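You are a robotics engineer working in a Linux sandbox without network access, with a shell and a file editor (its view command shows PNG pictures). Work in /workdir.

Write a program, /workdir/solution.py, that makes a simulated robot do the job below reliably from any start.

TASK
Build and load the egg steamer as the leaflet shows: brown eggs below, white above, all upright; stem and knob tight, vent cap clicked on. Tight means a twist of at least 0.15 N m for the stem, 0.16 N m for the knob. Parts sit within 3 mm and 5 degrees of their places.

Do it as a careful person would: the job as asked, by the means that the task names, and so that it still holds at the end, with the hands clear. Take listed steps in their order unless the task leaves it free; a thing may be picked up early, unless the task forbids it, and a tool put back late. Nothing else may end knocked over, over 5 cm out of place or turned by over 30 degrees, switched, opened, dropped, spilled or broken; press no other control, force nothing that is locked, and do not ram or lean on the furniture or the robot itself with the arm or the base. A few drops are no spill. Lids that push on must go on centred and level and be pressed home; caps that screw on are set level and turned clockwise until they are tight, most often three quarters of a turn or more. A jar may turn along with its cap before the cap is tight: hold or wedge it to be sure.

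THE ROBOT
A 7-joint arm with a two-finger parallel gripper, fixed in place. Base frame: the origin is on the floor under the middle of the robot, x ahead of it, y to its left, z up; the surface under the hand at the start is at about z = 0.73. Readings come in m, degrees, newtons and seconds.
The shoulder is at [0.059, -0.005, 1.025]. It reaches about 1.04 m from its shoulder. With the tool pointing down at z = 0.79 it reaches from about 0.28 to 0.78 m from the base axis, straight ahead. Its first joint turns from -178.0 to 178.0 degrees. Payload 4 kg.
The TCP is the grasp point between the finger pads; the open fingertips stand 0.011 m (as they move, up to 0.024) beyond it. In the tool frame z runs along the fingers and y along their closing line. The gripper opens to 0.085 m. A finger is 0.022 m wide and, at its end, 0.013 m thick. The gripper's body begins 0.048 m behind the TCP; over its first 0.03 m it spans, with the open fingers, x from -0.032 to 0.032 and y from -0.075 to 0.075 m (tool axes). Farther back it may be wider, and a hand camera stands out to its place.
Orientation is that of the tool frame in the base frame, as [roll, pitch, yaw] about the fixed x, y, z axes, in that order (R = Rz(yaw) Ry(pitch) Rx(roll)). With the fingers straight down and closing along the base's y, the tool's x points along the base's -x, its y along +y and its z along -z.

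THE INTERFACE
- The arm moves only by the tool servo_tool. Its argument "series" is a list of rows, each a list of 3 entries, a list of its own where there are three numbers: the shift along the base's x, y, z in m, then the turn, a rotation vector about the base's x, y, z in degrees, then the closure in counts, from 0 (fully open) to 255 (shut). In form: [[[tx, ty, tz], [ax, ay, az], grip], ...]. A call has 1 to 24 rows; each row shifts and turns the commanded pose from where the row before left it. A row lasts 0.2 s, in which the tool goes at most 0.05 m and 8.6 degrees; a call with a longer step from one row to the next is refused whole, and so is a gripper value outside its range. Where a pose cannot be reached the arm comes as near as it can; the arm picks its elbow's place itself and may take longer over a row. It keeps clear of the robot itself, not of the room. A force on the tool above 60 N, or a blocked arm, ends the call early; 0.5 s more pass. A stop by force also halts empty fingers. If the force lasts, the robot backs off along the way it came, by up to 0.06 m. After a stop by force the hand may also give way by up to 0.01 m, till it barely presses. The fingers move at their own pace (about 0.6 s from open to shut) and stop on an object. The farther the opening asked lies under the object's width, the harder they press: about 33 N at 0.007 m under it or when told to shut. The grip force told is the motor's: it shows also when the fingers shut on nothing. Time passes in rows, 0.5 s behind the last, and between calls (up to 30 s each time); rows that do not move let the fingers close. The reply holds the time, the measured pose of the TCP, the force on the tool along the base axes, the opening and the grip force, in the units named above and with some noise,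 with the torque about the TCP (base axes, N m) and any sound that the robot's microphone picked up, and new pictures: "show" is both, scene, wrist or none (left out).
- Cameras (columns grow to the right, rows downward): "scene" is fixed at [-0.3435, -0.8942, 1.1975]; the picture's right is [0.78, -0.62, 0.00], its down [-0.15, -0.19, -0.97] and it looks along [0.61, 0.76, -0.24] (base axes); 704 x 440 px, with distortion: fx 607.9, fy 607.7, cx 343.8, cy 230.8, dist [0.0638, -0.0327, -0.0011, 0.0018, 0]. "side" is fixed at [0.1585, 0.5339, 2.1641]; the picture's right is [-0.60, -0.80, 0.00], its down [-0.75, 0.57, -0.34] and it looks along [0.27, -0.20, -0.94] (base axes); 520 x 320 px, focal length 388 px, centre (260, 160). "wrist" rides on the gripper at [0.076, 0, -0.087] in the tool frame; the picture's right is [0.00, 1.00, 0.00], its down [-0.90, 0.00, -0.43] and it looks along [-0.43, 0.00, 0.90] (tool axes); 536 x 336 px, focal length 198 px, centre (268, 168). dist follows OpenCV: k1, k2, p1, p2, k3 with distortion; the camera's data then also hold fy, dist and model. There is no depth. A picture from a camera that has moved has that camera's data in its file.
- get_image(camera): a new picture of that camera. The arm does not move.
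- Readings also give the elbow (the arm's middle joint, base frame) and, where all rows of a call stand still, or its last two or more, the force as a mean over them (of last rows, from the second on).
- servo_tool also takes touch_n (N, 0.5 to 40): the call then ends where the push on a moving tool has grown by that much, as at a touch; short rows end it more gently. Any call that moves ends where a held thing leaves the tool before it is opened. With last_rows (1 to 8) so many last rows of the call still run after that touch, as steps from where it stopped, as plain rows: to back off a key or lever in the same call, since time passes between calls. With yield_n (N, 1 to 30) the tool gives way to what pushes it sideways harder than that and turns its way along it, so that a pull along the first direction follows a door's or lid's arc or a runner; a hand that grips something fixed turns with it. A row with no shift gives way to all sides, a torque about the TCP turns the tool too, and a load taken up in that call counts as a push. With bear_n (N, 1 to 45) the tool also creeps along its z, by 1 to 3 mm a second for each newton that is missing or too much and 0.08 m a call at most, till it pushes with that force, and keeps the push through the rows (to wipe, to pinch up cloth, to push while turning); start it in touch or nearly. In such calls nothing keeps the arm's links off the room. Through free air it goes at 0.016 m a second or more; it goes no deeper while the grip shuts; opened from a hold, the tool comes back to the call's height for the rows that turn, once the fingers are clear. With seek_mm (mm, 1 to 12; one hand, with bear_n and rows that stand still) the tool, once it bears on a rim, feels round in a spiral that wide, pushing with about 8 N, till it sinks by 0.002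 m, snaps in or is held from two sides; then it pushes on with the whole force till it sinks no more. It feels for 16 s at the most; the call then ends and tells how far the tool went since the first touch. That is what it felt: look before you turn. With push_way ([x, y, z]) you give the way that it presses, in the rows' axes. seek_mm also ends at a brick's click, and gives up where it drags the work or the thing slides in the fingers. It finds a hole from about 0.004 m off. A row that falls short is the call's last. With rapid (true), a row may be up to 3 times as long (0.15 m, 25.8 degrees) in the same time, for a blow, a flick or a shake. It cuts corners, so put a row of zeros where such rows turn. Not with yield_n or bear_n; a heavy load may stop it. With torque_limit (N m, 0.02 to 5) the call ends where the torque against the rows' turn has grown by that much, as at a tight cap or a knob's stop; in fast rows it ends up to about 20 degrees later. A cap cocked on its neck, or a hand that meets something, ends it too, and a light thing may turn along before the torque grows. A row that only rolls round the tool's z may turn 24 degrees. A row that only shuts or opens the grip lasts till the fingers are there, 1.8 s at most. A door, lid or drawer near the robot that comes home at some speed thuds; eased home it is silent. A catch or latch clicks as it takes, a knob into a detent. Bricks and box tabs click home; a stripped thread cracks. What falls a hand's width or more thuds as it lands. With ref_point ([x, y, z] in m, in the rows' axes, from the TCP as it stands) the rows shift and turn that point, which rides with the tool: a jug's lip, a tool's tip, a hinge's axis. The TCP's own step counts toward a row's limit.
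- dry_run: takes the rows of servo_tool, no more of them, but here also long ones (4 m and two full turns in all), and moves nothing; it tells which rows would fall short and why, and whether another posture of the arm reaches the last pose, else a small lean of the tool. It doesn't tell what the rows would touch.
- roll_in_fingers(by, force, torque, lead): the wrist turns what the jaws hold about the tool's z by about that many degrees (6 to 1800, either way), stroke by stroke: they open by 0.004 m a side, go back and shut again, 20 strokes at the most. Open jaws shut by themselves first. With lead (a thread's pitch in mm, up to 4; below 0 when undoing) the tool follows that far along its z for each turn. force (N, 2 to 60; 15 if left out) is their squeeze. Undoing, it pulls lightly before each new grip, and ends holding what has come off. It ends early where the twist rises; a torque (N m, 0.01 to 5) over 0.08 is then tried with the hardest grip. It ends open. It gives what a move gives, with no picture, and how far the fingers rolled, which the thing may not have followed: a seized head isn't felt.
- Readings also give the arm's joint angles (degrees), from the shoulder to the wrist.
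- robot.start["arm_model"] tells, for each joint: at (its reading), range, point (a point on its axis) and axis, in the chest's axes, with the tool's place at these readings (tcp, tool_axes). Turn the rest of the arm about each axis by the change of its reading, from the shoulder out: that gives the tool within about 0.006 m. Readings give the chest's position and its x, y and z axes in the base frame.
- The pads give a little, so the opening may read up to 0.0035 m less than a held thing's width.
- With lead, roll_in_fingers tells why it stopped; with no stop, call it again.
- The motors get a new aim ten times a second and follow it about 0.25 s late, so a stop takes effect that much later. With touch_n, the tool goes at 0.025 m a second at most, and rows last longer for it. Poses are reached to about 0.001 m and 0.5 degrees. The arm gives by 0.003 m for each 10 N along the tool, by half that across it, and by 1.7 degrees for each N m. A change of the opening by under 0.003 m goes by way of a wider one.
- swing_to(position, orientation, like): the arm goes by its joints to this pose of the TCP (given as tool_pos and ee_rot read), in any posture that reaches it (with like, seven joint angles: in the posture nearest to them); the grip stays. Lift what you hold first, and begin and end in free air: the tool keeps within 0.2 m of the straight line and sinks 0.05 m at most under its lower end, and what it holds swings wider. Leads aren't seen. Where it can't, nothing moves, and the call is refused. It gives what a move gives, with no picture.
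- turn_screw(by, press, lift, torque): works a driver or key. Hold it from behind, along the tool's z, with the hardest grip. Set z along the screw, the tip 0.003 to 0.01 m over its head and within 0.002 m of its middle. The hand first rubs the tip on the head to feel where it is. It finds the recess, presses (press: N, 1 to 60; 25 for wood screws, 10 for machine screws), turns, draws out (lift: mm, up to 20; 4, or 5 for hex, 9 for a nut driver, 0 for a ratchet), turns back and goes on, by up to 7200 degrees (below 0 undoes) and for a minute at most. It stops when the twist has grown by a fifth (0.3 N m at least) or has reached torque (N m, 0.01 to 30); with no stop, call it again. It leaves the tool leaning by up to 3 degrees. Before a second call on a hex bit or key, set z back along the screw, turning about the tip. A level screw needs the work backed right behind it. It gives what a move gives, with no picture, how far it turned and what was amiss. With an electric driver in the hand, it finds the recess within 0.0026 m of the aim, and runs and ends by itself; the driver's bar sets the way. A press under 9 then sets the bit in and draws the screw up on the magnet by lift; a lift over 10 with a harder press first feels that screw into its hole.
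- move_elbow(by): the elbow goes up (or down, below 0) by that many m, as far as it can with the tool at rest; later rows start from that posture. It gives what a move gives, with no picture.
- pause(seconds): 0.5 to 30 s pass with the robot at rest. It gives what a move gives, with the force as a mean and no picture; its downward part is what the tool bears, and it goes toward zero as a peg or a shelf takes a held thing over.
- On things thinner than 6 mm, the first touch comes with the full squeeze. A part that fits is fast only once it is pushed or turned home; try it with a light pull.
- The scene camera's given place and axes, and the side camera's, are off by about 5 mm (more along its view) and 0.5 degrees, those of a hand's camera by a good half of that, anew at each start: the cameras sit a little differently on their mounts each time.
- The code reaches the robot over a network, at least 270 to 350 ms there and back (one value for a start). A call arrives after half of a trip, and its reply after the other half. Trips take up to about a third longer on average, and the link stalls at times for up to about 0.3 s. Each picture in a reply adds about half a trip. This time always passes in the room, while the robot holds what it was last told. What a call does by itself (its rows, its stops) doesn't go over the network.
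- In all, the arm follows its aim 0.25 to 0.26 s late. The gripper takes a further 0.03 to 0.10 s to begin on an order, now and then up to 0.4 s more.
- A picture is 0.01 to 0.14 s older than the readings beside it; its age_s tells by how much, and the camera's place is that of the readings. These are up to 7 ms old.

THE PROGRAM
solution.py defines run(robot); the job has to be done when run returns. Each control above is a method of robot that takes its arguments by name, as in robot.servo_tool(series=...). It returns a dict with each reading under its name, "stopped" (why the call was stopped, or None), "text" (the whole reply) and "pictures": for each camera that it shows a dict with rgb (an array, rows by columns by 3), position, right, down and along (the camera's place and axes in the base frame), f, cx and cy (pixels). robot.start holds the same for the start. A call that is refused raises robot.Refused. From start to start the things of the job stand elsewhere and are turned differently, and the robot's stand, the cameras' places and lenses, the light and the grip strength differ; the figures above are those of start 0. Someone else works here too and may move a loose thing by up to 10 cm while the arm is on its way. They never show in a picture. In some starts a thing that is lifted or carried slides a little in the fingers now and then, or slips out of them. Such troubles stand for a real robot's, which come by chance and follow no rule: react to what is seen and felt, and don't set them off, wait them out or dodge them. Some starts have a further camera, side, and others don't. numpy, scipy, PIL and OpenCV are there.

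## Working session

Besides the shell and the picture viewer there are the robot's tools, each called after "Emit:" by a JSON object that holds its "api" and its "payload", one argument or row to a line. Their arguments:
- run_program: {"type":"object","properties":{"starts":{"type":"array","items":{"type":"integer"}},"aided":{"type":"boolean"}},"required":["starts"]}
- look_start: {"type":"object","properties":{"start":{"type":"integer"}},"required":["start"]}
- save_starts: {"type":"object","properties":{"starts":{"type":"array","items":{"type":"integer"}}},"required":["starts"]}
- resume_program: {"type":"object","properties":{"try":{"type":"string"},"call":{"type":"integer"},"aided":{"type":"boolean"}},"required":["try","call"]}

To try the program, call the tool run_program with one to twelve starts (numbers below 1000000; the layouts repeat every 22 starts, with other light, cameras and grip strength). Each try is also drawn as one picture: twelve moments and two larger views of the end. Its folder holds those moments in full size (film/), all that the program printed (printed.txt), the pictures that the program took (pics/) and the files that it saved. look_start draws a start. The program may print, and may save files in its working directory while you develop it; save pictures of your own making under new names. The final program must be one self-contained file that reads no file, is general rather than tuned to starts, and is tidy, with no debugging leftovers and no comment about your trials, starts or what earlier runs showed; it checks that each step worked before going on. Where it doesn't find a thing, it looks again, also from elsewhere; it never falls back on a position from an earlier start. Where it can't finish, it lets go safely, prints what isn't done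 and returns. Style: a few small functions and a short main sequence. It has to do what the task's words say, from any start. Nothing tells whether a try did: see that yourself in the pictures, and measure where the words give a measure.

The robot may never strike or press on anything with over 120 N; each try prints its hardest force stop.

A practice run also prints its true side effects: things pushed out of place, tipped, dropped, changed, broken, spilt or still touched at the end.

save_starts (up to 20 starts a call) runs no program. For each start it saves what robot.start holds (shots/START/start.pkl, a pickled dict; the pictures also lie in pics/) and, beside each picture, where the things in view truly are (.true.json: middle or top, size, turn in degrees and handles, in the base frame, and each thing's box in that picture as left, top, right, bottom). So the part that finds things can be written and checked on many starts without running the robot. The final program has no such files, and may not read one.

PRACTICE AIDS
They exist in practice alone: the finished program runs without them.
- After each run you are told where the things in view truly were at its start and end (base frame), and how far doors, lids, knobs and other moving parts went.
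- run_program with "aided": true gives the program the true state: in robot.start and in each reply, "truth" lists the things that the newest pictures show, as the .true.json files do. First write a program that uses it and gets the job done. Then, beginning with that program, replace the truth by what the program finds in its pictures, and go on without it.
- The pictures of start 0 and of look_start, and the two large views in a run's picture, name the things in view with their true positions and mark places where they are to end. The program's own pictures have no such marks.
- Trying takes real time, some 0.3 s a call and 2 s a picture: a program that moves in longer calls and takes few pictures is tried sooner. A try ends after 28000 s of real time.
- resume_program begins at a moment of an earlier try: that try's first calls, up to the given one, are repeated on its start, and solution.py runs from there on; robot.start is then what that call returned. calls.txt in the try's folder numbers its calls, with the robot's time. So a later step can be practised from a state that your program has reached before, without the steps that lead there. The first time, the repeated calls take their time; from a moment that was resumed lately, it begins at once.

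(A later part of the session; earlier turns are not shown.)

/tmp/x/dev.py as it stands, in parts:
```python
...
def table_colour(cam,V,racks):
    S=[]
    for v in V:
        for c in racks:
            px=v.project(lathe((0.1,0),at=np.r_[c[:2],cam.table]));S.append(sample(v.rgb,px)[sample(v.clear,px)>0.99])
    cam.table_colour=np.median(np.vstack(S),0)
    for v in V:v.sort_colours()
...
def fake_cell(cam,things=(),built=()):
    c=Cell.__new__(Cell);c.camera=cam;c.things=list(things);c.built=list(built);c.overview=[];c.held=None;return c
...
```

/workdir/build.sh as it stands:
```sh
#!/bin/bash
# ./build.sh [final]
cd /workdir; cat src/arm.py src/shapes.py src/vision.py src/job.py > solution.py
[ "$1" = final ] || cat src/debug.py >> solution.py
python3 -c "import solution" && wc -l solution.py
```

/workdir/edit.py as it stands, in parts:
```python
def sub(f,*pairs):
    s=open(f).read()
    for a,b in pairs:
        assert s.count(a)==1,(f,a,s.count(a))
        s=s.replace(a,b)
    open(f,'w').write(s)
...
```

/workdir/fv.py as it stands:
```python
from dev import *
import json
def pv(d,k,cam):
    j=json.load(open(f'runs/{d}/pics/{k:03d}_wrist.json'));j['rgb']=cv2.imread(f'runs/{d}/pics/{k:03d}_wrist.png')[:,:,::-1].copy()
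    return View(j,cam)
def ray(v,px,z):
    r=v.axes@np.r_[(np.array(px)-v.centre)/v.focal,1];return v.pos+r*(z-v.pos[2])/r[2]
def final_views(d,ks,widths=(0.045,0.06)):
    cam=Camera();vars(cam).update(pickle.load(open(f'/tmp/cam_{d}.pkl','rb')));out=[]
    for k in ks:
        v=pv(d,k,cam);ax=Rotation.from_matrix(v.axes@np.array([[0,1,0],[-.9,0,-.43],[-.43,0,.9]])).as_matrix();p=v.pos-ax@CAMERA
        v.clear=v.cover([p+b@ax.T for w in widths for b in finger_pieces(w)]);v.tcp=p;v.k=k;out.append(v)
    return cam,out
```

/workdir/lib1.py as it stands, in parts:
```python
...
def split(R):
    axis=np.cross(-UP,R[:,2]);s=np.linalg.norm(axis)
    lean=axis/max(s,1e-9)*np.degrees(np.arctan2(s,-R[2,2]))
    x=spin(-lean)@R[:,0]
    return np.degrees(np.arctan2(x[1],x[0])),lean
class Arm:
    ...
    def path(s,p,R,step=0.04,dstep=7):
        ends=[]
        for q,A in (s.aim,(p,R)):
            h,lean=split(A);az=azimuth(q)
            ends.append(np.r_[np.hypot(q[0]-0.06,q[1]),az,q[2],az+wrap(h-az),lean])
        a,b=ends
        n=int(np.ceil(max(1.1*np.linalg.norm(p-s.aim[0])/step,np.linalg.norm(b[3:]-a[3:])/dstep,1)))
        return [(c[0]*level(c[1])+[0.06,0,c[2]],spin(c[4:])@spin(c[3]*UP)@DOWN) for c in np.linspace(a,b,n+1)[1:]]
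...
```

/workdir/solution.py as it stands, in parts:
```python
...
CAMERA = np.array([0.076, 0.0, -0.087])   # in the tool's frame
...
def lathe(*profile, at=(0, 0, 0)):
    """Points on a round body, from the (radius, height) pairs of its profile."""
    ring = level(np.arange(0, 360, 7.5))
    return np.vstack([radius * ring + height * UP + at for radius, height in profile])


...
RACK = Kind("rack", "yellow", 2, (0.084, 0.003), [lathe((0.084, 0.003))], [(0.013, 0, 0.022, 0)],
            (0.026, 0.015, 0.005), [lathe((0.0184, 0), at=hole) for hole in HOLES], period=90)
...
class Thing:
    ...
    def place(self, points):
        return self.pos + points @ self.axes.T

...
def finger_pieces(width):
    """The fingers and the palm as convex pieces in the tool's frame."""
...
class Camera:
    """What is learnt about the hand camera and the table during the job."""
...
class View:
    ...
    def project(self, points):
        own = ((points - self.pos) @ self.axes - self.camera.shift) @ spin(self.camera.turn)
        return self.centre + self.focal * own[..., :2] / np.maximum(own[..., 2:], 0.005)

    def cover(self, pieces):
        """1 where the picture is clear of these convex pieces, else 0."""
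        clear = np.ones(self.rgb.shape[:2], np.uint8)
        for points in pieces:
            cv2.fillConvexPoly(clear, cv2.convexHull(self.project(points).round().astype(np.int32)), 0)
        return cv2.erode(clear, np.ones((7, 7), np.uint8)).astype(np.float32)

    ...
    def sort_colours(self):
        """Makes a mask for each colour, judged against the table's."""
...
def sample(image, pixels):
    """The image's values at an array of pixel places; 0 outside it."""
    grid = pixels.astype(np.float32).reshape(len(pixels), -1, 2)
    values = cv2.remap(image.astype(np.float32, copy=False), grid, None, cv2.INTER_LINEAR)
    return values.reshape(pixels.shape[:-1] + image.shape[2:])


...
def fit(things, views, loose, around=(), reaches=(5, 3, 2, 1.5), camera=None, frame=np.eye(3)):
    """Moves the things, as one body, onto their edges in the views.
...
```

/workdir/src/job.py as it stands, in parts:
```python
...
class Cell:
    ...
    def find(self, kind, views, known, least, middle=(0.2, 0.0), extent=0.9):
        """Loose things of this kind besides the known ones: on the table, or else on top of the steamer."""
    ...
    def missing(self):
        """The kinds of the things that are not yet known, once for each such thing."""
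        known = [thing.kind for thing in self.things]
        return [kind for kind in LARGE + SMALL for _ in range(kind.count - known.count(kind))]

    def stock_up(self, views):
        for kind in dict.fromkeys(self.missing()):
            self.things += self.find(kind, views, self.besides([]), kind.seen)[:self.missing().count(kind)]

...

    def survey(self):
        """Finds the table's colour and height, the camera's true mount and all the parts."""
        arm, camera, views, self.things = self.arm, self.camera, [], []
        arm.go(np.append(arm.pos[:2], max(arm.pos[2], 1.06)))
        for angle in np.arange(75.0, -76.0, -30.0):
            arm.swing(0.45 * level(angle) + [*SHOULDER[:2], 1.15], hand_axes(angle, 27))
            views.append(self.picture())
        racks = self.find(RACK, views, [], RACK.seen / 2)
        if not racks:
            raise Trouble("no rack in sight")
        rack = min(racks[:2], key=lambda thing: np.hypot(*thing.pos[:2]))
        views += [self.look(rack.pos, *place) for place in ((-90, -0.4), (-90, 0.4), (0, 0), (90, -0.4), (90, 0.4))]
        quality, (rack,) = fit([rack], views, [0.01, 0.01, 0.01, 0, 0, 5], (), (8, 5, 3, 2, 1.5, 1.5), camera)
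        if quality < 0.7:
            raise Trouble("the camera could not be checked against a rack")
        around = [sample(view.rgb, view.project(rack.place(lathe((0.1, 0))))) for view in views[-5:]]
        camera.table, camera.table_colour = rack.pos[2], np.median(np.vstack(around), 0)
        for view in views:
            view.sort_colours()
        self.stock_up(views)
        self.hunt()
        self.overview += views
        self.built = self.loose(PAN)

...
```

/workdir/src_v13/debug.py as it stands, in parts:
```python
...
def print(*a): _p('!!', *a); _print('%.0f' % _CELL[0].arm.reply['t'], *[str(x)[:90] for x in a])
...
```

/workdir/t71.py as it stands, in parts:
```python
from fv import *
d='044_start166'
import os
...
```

View /workdir/v/m.png

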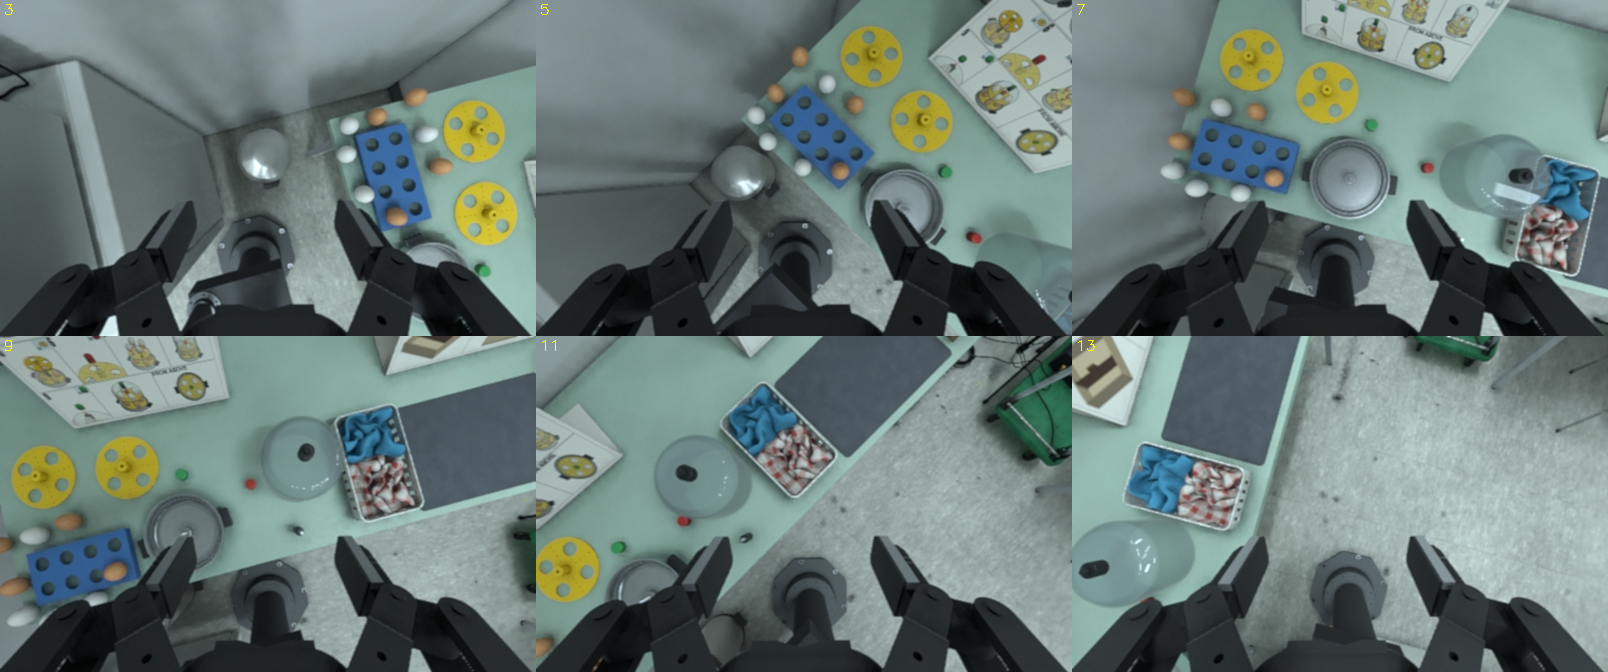

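```bash
cd /workdir && cat > t75.py <<'EOF'
from fv import *
import os
seen=set()
for d in sorted(glob.glob('runs/04[2-7]_*')+glob.glob('runs/03[2-7]_*'),reverse=True):
    s=int(d.split('start')[1])
    if s in seen or not os.path.isdir(d+'/pics'): continue
    ks=sorted(int(f.split('_')[0]) for f in os.listdir(d+'/pics') if f.endswith('wrist.png'))[1:7]
    if len(ks)<6: continue
    seen.add(s)
    I=np.array([cv2.imread(f'{d}/pics/{k:03d}_wrist.png')[:,:,::-1] for k in ks],np.float32)
    top=I[:,:190].reshape(-1,3)+4
    L=np.log(top[:,[0,2]]/top[:,[1]])
    y=(L[:,1]<-0.7)&(L[:,0]>-0.15)&(L[:,0]<0.4)&(top[:,1]>60)
    med=np.median(top,0);m=np.log(med[[0,2]]/med[1])
    g=np.median(L,0)
    print(s,'rack warm %.3f cold %.2f | median %s %s | rel %.3f'%(*np.median(L[y],0),m.round(3),g.round(3),np.median(L[y,0])-g[0]),y.sum(),round(float(med[1])))
EOF
python3 t75.py > /tmp/c.txt; wc -l /tmp/c.txt; sort -k4 -n /tmp/c.txt | sed -n '1,10p;$p'; awk '{print $(NF-2)}' /tmp/c.txt | sort -n | sed -n '1,3p;$p'
```

```text
95 /tmp/c.txt
175 rack warm 0.077 cold -1.26 | median [-0.139 -0.021] [-0.115 -0.016] | rel 0.192 15934 146
120 rack warm 0.119 cold -1.19 | median [-0.124 -0.016] [-0.075  0.006] | rel 0.193 14701 129
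177 rack warm 0.123 cold -1.33 | median [-0.109 -0.076] [-0.071 -0.049] | rel 0.194 18001 136
114 rack warm 0.129 cold -1.01 | median [-0.073 -0.024] [-0.157 -0.024] | rel 0.286 39854 85
163 rack warm 0.131 cold -1.26 | median [-0.097 -0.029] [-0.063 -0.012] | rel 0.194 16623 140
182 rack warm 0.132 cold -1.32 | median [-0.112 -0.105] [-0.063 -0.07 ] | rel 0.195 17274 141
171 rack warm 0.134 cold -1.26 | median [-0.094 -0.049] [-0.058 -0.033] | rel 0.191 17031 145
134 rack warm 0.136 cold -1.24 | median [-0.097 -0.034] [-0.054 -0.017] | rel 0.190 15781 151
124 rack warm 0.138 cold -1.21 | median [-0.08  -0.032] [-0.046 -0.012] | rel 0.184 15060 157
111 rack warm 0.140 cold -1.28 | median [-0.081 -0.039] [-0.047 -0.028] | rel 0.186 17693 155
108 rack warm 0.357 cold -1.41 | median [ 0.13  -0.175] [ 0.174 -0.152] | rel 0.183 18511 137
0.175
0.178
0.180
0.286
```

```bash
cd /workdir && cat > e_tmp.py <<'EOF'
from edit import sub
sub("src/job.py", ("""    def survey(self):
""", """    def balance(self, views, samples):
        \"\"\"Takes the middling colour of these pixels for the table's, against which all colours are judged.\"\"\"
        self.camera.table_colour = np.median(np.reshape(samples, (-1, 3)), 0)
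        for view in views:
            view.sort_colours()

    def survey(self):
"""),
("""        racks = self.find(RACK, views, [], RACK.seen / 2)
""", """        self.balance(views, [view.rgb[:len(view.rgb) // 2] for view in views])   # a first guess, from above the fingers
        racks = self.find(RACK, views, [], RACK.seen / 2)
"""),
("""        around = [sample(view.rgb, view.project(rack.place(lathe((0.1, 0))))) for view in views[-5:]]
        camera.table, camera.table_colour = rack.pos[2], np.median(np.vstack(around), 0)
        for view in views:
            view.sort_colours()
""", """        camera.table = rack.pos[2]
        self.balance(views, [sample(view.rgb, view.project(rack.place(lathe((0.1, 0))))) for view in views[-5:]])
"""))
EOF
python3 e_tmp.py; ./build.sh final; awk 'length>120' solution.py; cat > t76.py <<'EOF'
from fv import *
import os
runs=['047_start175','047_start177','047_start182','044_start163','044_start168','044_start166','033_start114','032_start108','035_start120','042_start151','042_start156','047_start184','047_start186','044_start174']
for d in runs[int(sys.argv[1])::2]:
    ks=sorted(int(f.split('_')[0]) for f in os.listdir(f'runs/{d}/pics') if f.endswith('wrist.png'))[1:12]
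    if d=='047_start175': ks=ks[:6]
    for gain in ((1,1,1),(0.8,1,1.2),(1.2,1,0.8),(0.55,0.6,0.6)):
        cam=Camera();views=[]
        for k in ks:
            v=pv(d,k,cam);v.rgb=np.clip(v.rgb*np.float32(gain),0,255).round()
            ax=Rotation.from_matrix(v.axes@np.array([[0,1,0],[-.9,0,-.43],[-.43,0,.9]])).as_matrix();p=v.pos-ax@CAMERA
            v.clear=v.cover([p+b@ax.T for b in finger_pieces(0.085)]);views.append(v)
        c=fake_cell(cam);c.balance(views,[v.rgb[:len(v.rgb)//2] for v in views[:6]])
        racks=c.find(RACK,views[:6],[],.25)
        if not racks: print(d,gain,'NONE');continue
        rack=min(racks[:2],key=lambda t:np.hypot(*t.pos[:2]))
        q,(rack,)=fit([rack],views,[0.01,0.01,0.01,0,0,5],(),(8,5,3,2,1.5,1.5),cam)
        cam.table=rack.pos[2];c.balance(views,[sample(v.rgb,v.project(rack.place(lathe((0.1,0))))) for v in views[-5:]])
        miss=''
        if gain==(1,1,1): c.stock_up(views);miss=[k.name for k in c.missing()]
        print(d,gain,len(racks),'q %.2f'%q,rack.pos.round(4),cam.shift.round(4),cam.table_colour.dtype,miss,flush=True)
EOF
(timeout 400 python3 t76.py 0 > /tmp/s0.txt 2>&1 & timeout 400 python3 t76.py 1 > /tmp/s1.txt 2>&1; wait); cat /tmp/s0.txt /tmp/s1.txt
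```

```text
1331 solution.py
047_start175 (1, 1, 1) 2 q 0.93 [0.7273 0.2116 0.7288] [-0.0011 -0.0004 -0.0001] float32 ['stem']
047_start175 (0.8, 1, 1.2) 2 q 0.85 [0.7271 0.2117 0.7281] [-0.0009 -0.0001 -0.0001] float32 
047_start175 (1.2, 1, 0.8) 2 q 0.95 [0.7266 0.2113 0.73  ] [-0.0011 -0.0002 -0.    ] float32 
047_start175 (0.55, 0.6, 0.6) 2 q 0.93 [0.7275 0.2117 0.7286] [-0.001  -0.0004 -0.0001] float32 
047_start182 (1, 1, 1) 2 q 0.93 [0.6863 0.2209 0.7298] [-0.0001 -0.0007  0.0017] float32 ['brown egg']
047_start182 (0.8, 1, 1.2) 2 q 0.87 [0.6863 0.2209 0.7291] [-0.0001 -0.0009  0.0019] float32 
047_start182 (1.2, 1, 0.8) 2 q 0.95 [0.6863 0.2209 0.7302] [-0.0001 -0.0006  0.0015] float32 
047_start182 (0.55, 0.6, 0.6) 2 q 0.92 [0.6863 0.2209 0.7297] [-0.0001 -0.0008  0.0017] float32 
044_start168 (1, 1, 1) 2 q 0.92 [ 0.5153 -0.3527  0.7317] [-0.0017  0.0015  0.0039] float32 []
044_start168 (0.8, 1, 1.2) 2 q 0.87 [ 0.5153 -0.3527  0.7302] [-0.0019  0.0006  0.0047] float32 
044_start168 (1.2, 1, 0.8) 2 q 0.93 [ 0.5153 -0.3527  0.7323] [-0.0017  0.0018  0.0036] float32 
044_start168 (0.55, 0.6, 0.6) 2 q 0.92 [ 0.5153 -0.3527  0.7314] [-0.0017  0.0013  0.0041] float32 
033_start114 (1, 1, 1) 1 q 0.39 [0.5175 0.0952 0.7502] [-0.0011 -0.0002  0.0006] float32 ['rack', 'rack', 'pan', 'dome', 'stem', 'knob', 'vent cap', 'brown egg', 'brown egg', 'brown egg', 'brown egg', 'white egg', 'white egg', 'white egg', 'white egg']
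033_start114 (0.8, 1, 1.2) 1 q 0.35 [0.5178 0.0963 0.7501] [-0.0025  0.0019  0.0017] float32 
033_start114 (1.2, 1, 0.8) 1 q 0.44 [0.5175 0.0945 0.7504] [-0.0001 -0.0004  0.0002] float32 
033_start114 (0.55, 0.6, 0.6) 1 q 0.42 [0.5175 0.0947 0.7504] [-0.0004 -0.0006  0.0003] float32 
035_start120 (1, 1, 1) 2 q 0.92 [0.6129 0.2151 0.73  ] [-0.0004  0.0016 -0.0038] float32 ['knob']
035_start120 (0.8, 1, 1.2) 2 q 0.86 [0.6129 0.2151 0.7292] [-0.0004  0.0012 -0.0034] float32 
035_start120 (1.2, 1, 0.8) 2 q 0.94 [0.6129 0.2151 0.7305] [-0.0004  0.0019 -0.004 ] float32 
035_start120 (0.55, 0.6, 0.6) 2 q 0.91 [0.6129 0.2151 0.7298] [-0.0004  0.0015 -0.0037] float32 
042_start156 (1, 1, 1) 2 q 0.93 [0.713  0.2147 0.7312] [-0.0005 -0.0004  0.0047] float32 []
042_start156 (0.8, 1, 1.2) 2 q 0.86 [0.7131 0.2148 0.7303] [-0.0006 -0.0007  0.005 ] float32 
042_start156 (1.2, 1, 0.8) 2 q 0.94 [0.713  0.2147 0.7316] [-0.0005 -0.0003  0.0045] float32 
042_start156 (0.55, 0.6, 0.6) 2 q 0.92 [0.713  0.2147 0.7311] [-0.0006 -0.0005  0.0048] float32 
047_start186 (1, 1, 1) 2 q 0.90 [0.6124 0.2153 0.7294] [0.0029 0.0015 0.0015] float32 ['stem', 'knob']
047_start186 (0.8, 1, 1.2) 2 q 0.85 [0.6124 0.2153 0.7285] [0.0029 0.001  0.0019] float32 
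047_start186 (1.2, 1, 0.8) 2 q 0.83 [0.6123 0.2152 0.7307] [0.003  0.002  0.0008] float32 
047_start186 (0.55, 0.6, 0.6) 2 q 0.89 [0.6124 0.2153 0.7292] [0.0029 0.0014 0.0016] float32 
047_start177 (1, 1, 1) 2 q 0.92 [0.7858 0.2331 0.7297] [-0.001   0.0024  0.0043] float32 []
047_start177 (0.8, 1, 1.2) 2 q 0.83 [0.7859 0.2331 0.7291] [-0.0011  0.0024  0.0045] float32 
047_start177 (1.2, 1, 0.8) 2 q 0.93 [0.7858 0.2331 0.73  ] [-0.001   0.0024  0.0042] float32 
047_start177 (0.55, 0.6, 0.6) 2 q 0.90 [0.7858 0.2331 0.7296] [-0.0011  0.0024  0.0043] float32 
044_start163 (1, 1, 1) 2 q 0.93 [0.7255 0.261  0.7302] [-0.0034  0.0009 -0.0004] float32 ['knob']
044_start163 (0.8, 1, 1.2) 2 q 0.87 [0.7256 0.2611 0.7291] [-0.0034  0.0006  0.    ] float32 
044_start163 (1.2, 1, 0.8) 2 q 0.95 [0.7255 0.2609 0.731 ] [-0.0035  0.0011 -0.0007] float32 
044_start163 (0.55, 0.6, 0.6) 2 q 0.92 [0.7256 0.261  0.73  ] [-0.0034  0.0008 -0.0003] float32 
044_start166 (1, 1, 1) 2 q 0.93 [0.7664 0.2708 0.7301] [ 0.0018  0.0006 -0.0001] float32 []
044_start166 (0.8, 1, 1.2) 2 q 0.89 [0.7665 0.2709 0.7291] [0.0018 0.0004 0.0002] float32 
044_start166 (1.2, 1, 0.8) 2 q 0.94 [0.7663 0.2708 0.7307] [ 0.0018  0.0006 -0.0002] float32 
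044_start166 (0.55, 0.6, 0.6) 2 q 0.92 [0.7664 0.2708 0.7299] [ 0.0018  0.0005 -0.    ] float32 
032_start108 (1, 1, 1) 2 q 0.92 [0.6627 0.2649 0.7299] [-0.0007  0.0003 -0.0045] float32 []
032_start108 (0.8, 1, 1.2) 2 q 0.87 [0.6627 0.2649 0.7295] [-0.0007  0.0002 -0.0044] float32 
032_start108 (1.2, 1, 0.8) 2 q 0.92 [0.6626 0.2649 0.7304] [-0.0007  0.0004 -0.0047] float32 
032_start108 (0.55, 0.6, 0.6) 2 q 0.92 [0.6627 0.2649 0.7298] [-0.0007  0.0003 -0.0045] float32 
042_start151 (1, 1, 1) 2 q 0.94 [0.6629 0.2657 0.73  ] [-0.0008 -0.0002  0.0003] float32 []
042_start151 (0.8, 1, 1.2) 2 q 0.91 [0.663  0.2658 0.7288] [-0.0009 -0.0006  0.0006] float32 
042_start151 (1.2, 1, 0.8) 2 q 0.93 [0.6629 0.2657 0.7306] [-0.0008 -0.      0.    ] float32 
042_start151 (0.55, 0.6, 0.6) 2 q 0.93 [0.6629 0.2657 0.7298] [-0.0009 -0.0003  0.0003] float32 
047_start184 (1, 1, 1) 2 q 0.90 [0.7132 0.3153 0.7307] [0.0016 0.0018 0.0027] float32 []
047_start184 (0.8, 1, 1.2) 2 q 0.84 [0.7132 0.3153 0.7303] [0.0016 0.0018 0.0028] float32 
047_start184 (1.2, 1, 0.8) 2 q 0.92 [0.7132 0.3153 0.7309] [0.0016 0.0019 0.0026] float32 
047_start184 (0.55, 0.6, 0.6) 2 q 0.90 [0.7132 0.3153 0.7306] [0.0016 0.0019 0.0027] float32 
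044_start174 (1, 1, 1) 2 q 0.90 [0.663  0.2644 0.7301] [ 0.001  -0.0022  0.0028] float32 []
044_start174 (0.8, 1, 1.2) 2 q 0.84 [0.663  0.2644 0.7299] [ 0.0011 -0.0022  0.0028] float32 
044_start174 (1.2, 1, 0.8) 2 q 0.93 [0.663  0.2644 0.7304] [ 0.0011 -0.0021  0.0027] float32 
044_start174 (0.55, 0.6, 0.6) 2 q 0.90 [0.663  0.2644 0.7301] [ 0.001  -0.0023  0.0028] float32 
```

```bash
cd /workdir && ./build.sh final && rm -rf src_v14 && cp -r src src_v14 && cp solution.py solution_v14.py && diff solution_v13.py solution.py
```

```text
1331 solution.py
738a739,744
>     def balance(self, views, samples):
>         """Takes the middling colour of these pixels for the table's, against which all colours are judged."""
>         self.camera.table_colour = np.median(np.reshape(samples, (-1, 3)), 0)
>         for view in views:
>             view.sort_colours()
> 
745a752
>         self.balance(views, [view.rgb[:len(view.rgb) // 2] for view in views])   # a first guess, from above the fingers
754,757c761,762
<         around = [sample(view.rgb, view.project(rack.place(lathe((0.1, 0))))) for view in views[-5:]]
<         camera.table, camera.table_colour = rack.pos[2], np.median(np.vstack(around), 0)
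<         for view in views:
<             view.sort_colours()
---
>         camera.table = rack.pos[2]
>         self.balance(views, [sample(view.rgb, view.project(rack.place(lathe((0.1, 0))))) for view in views[-5:]])
```

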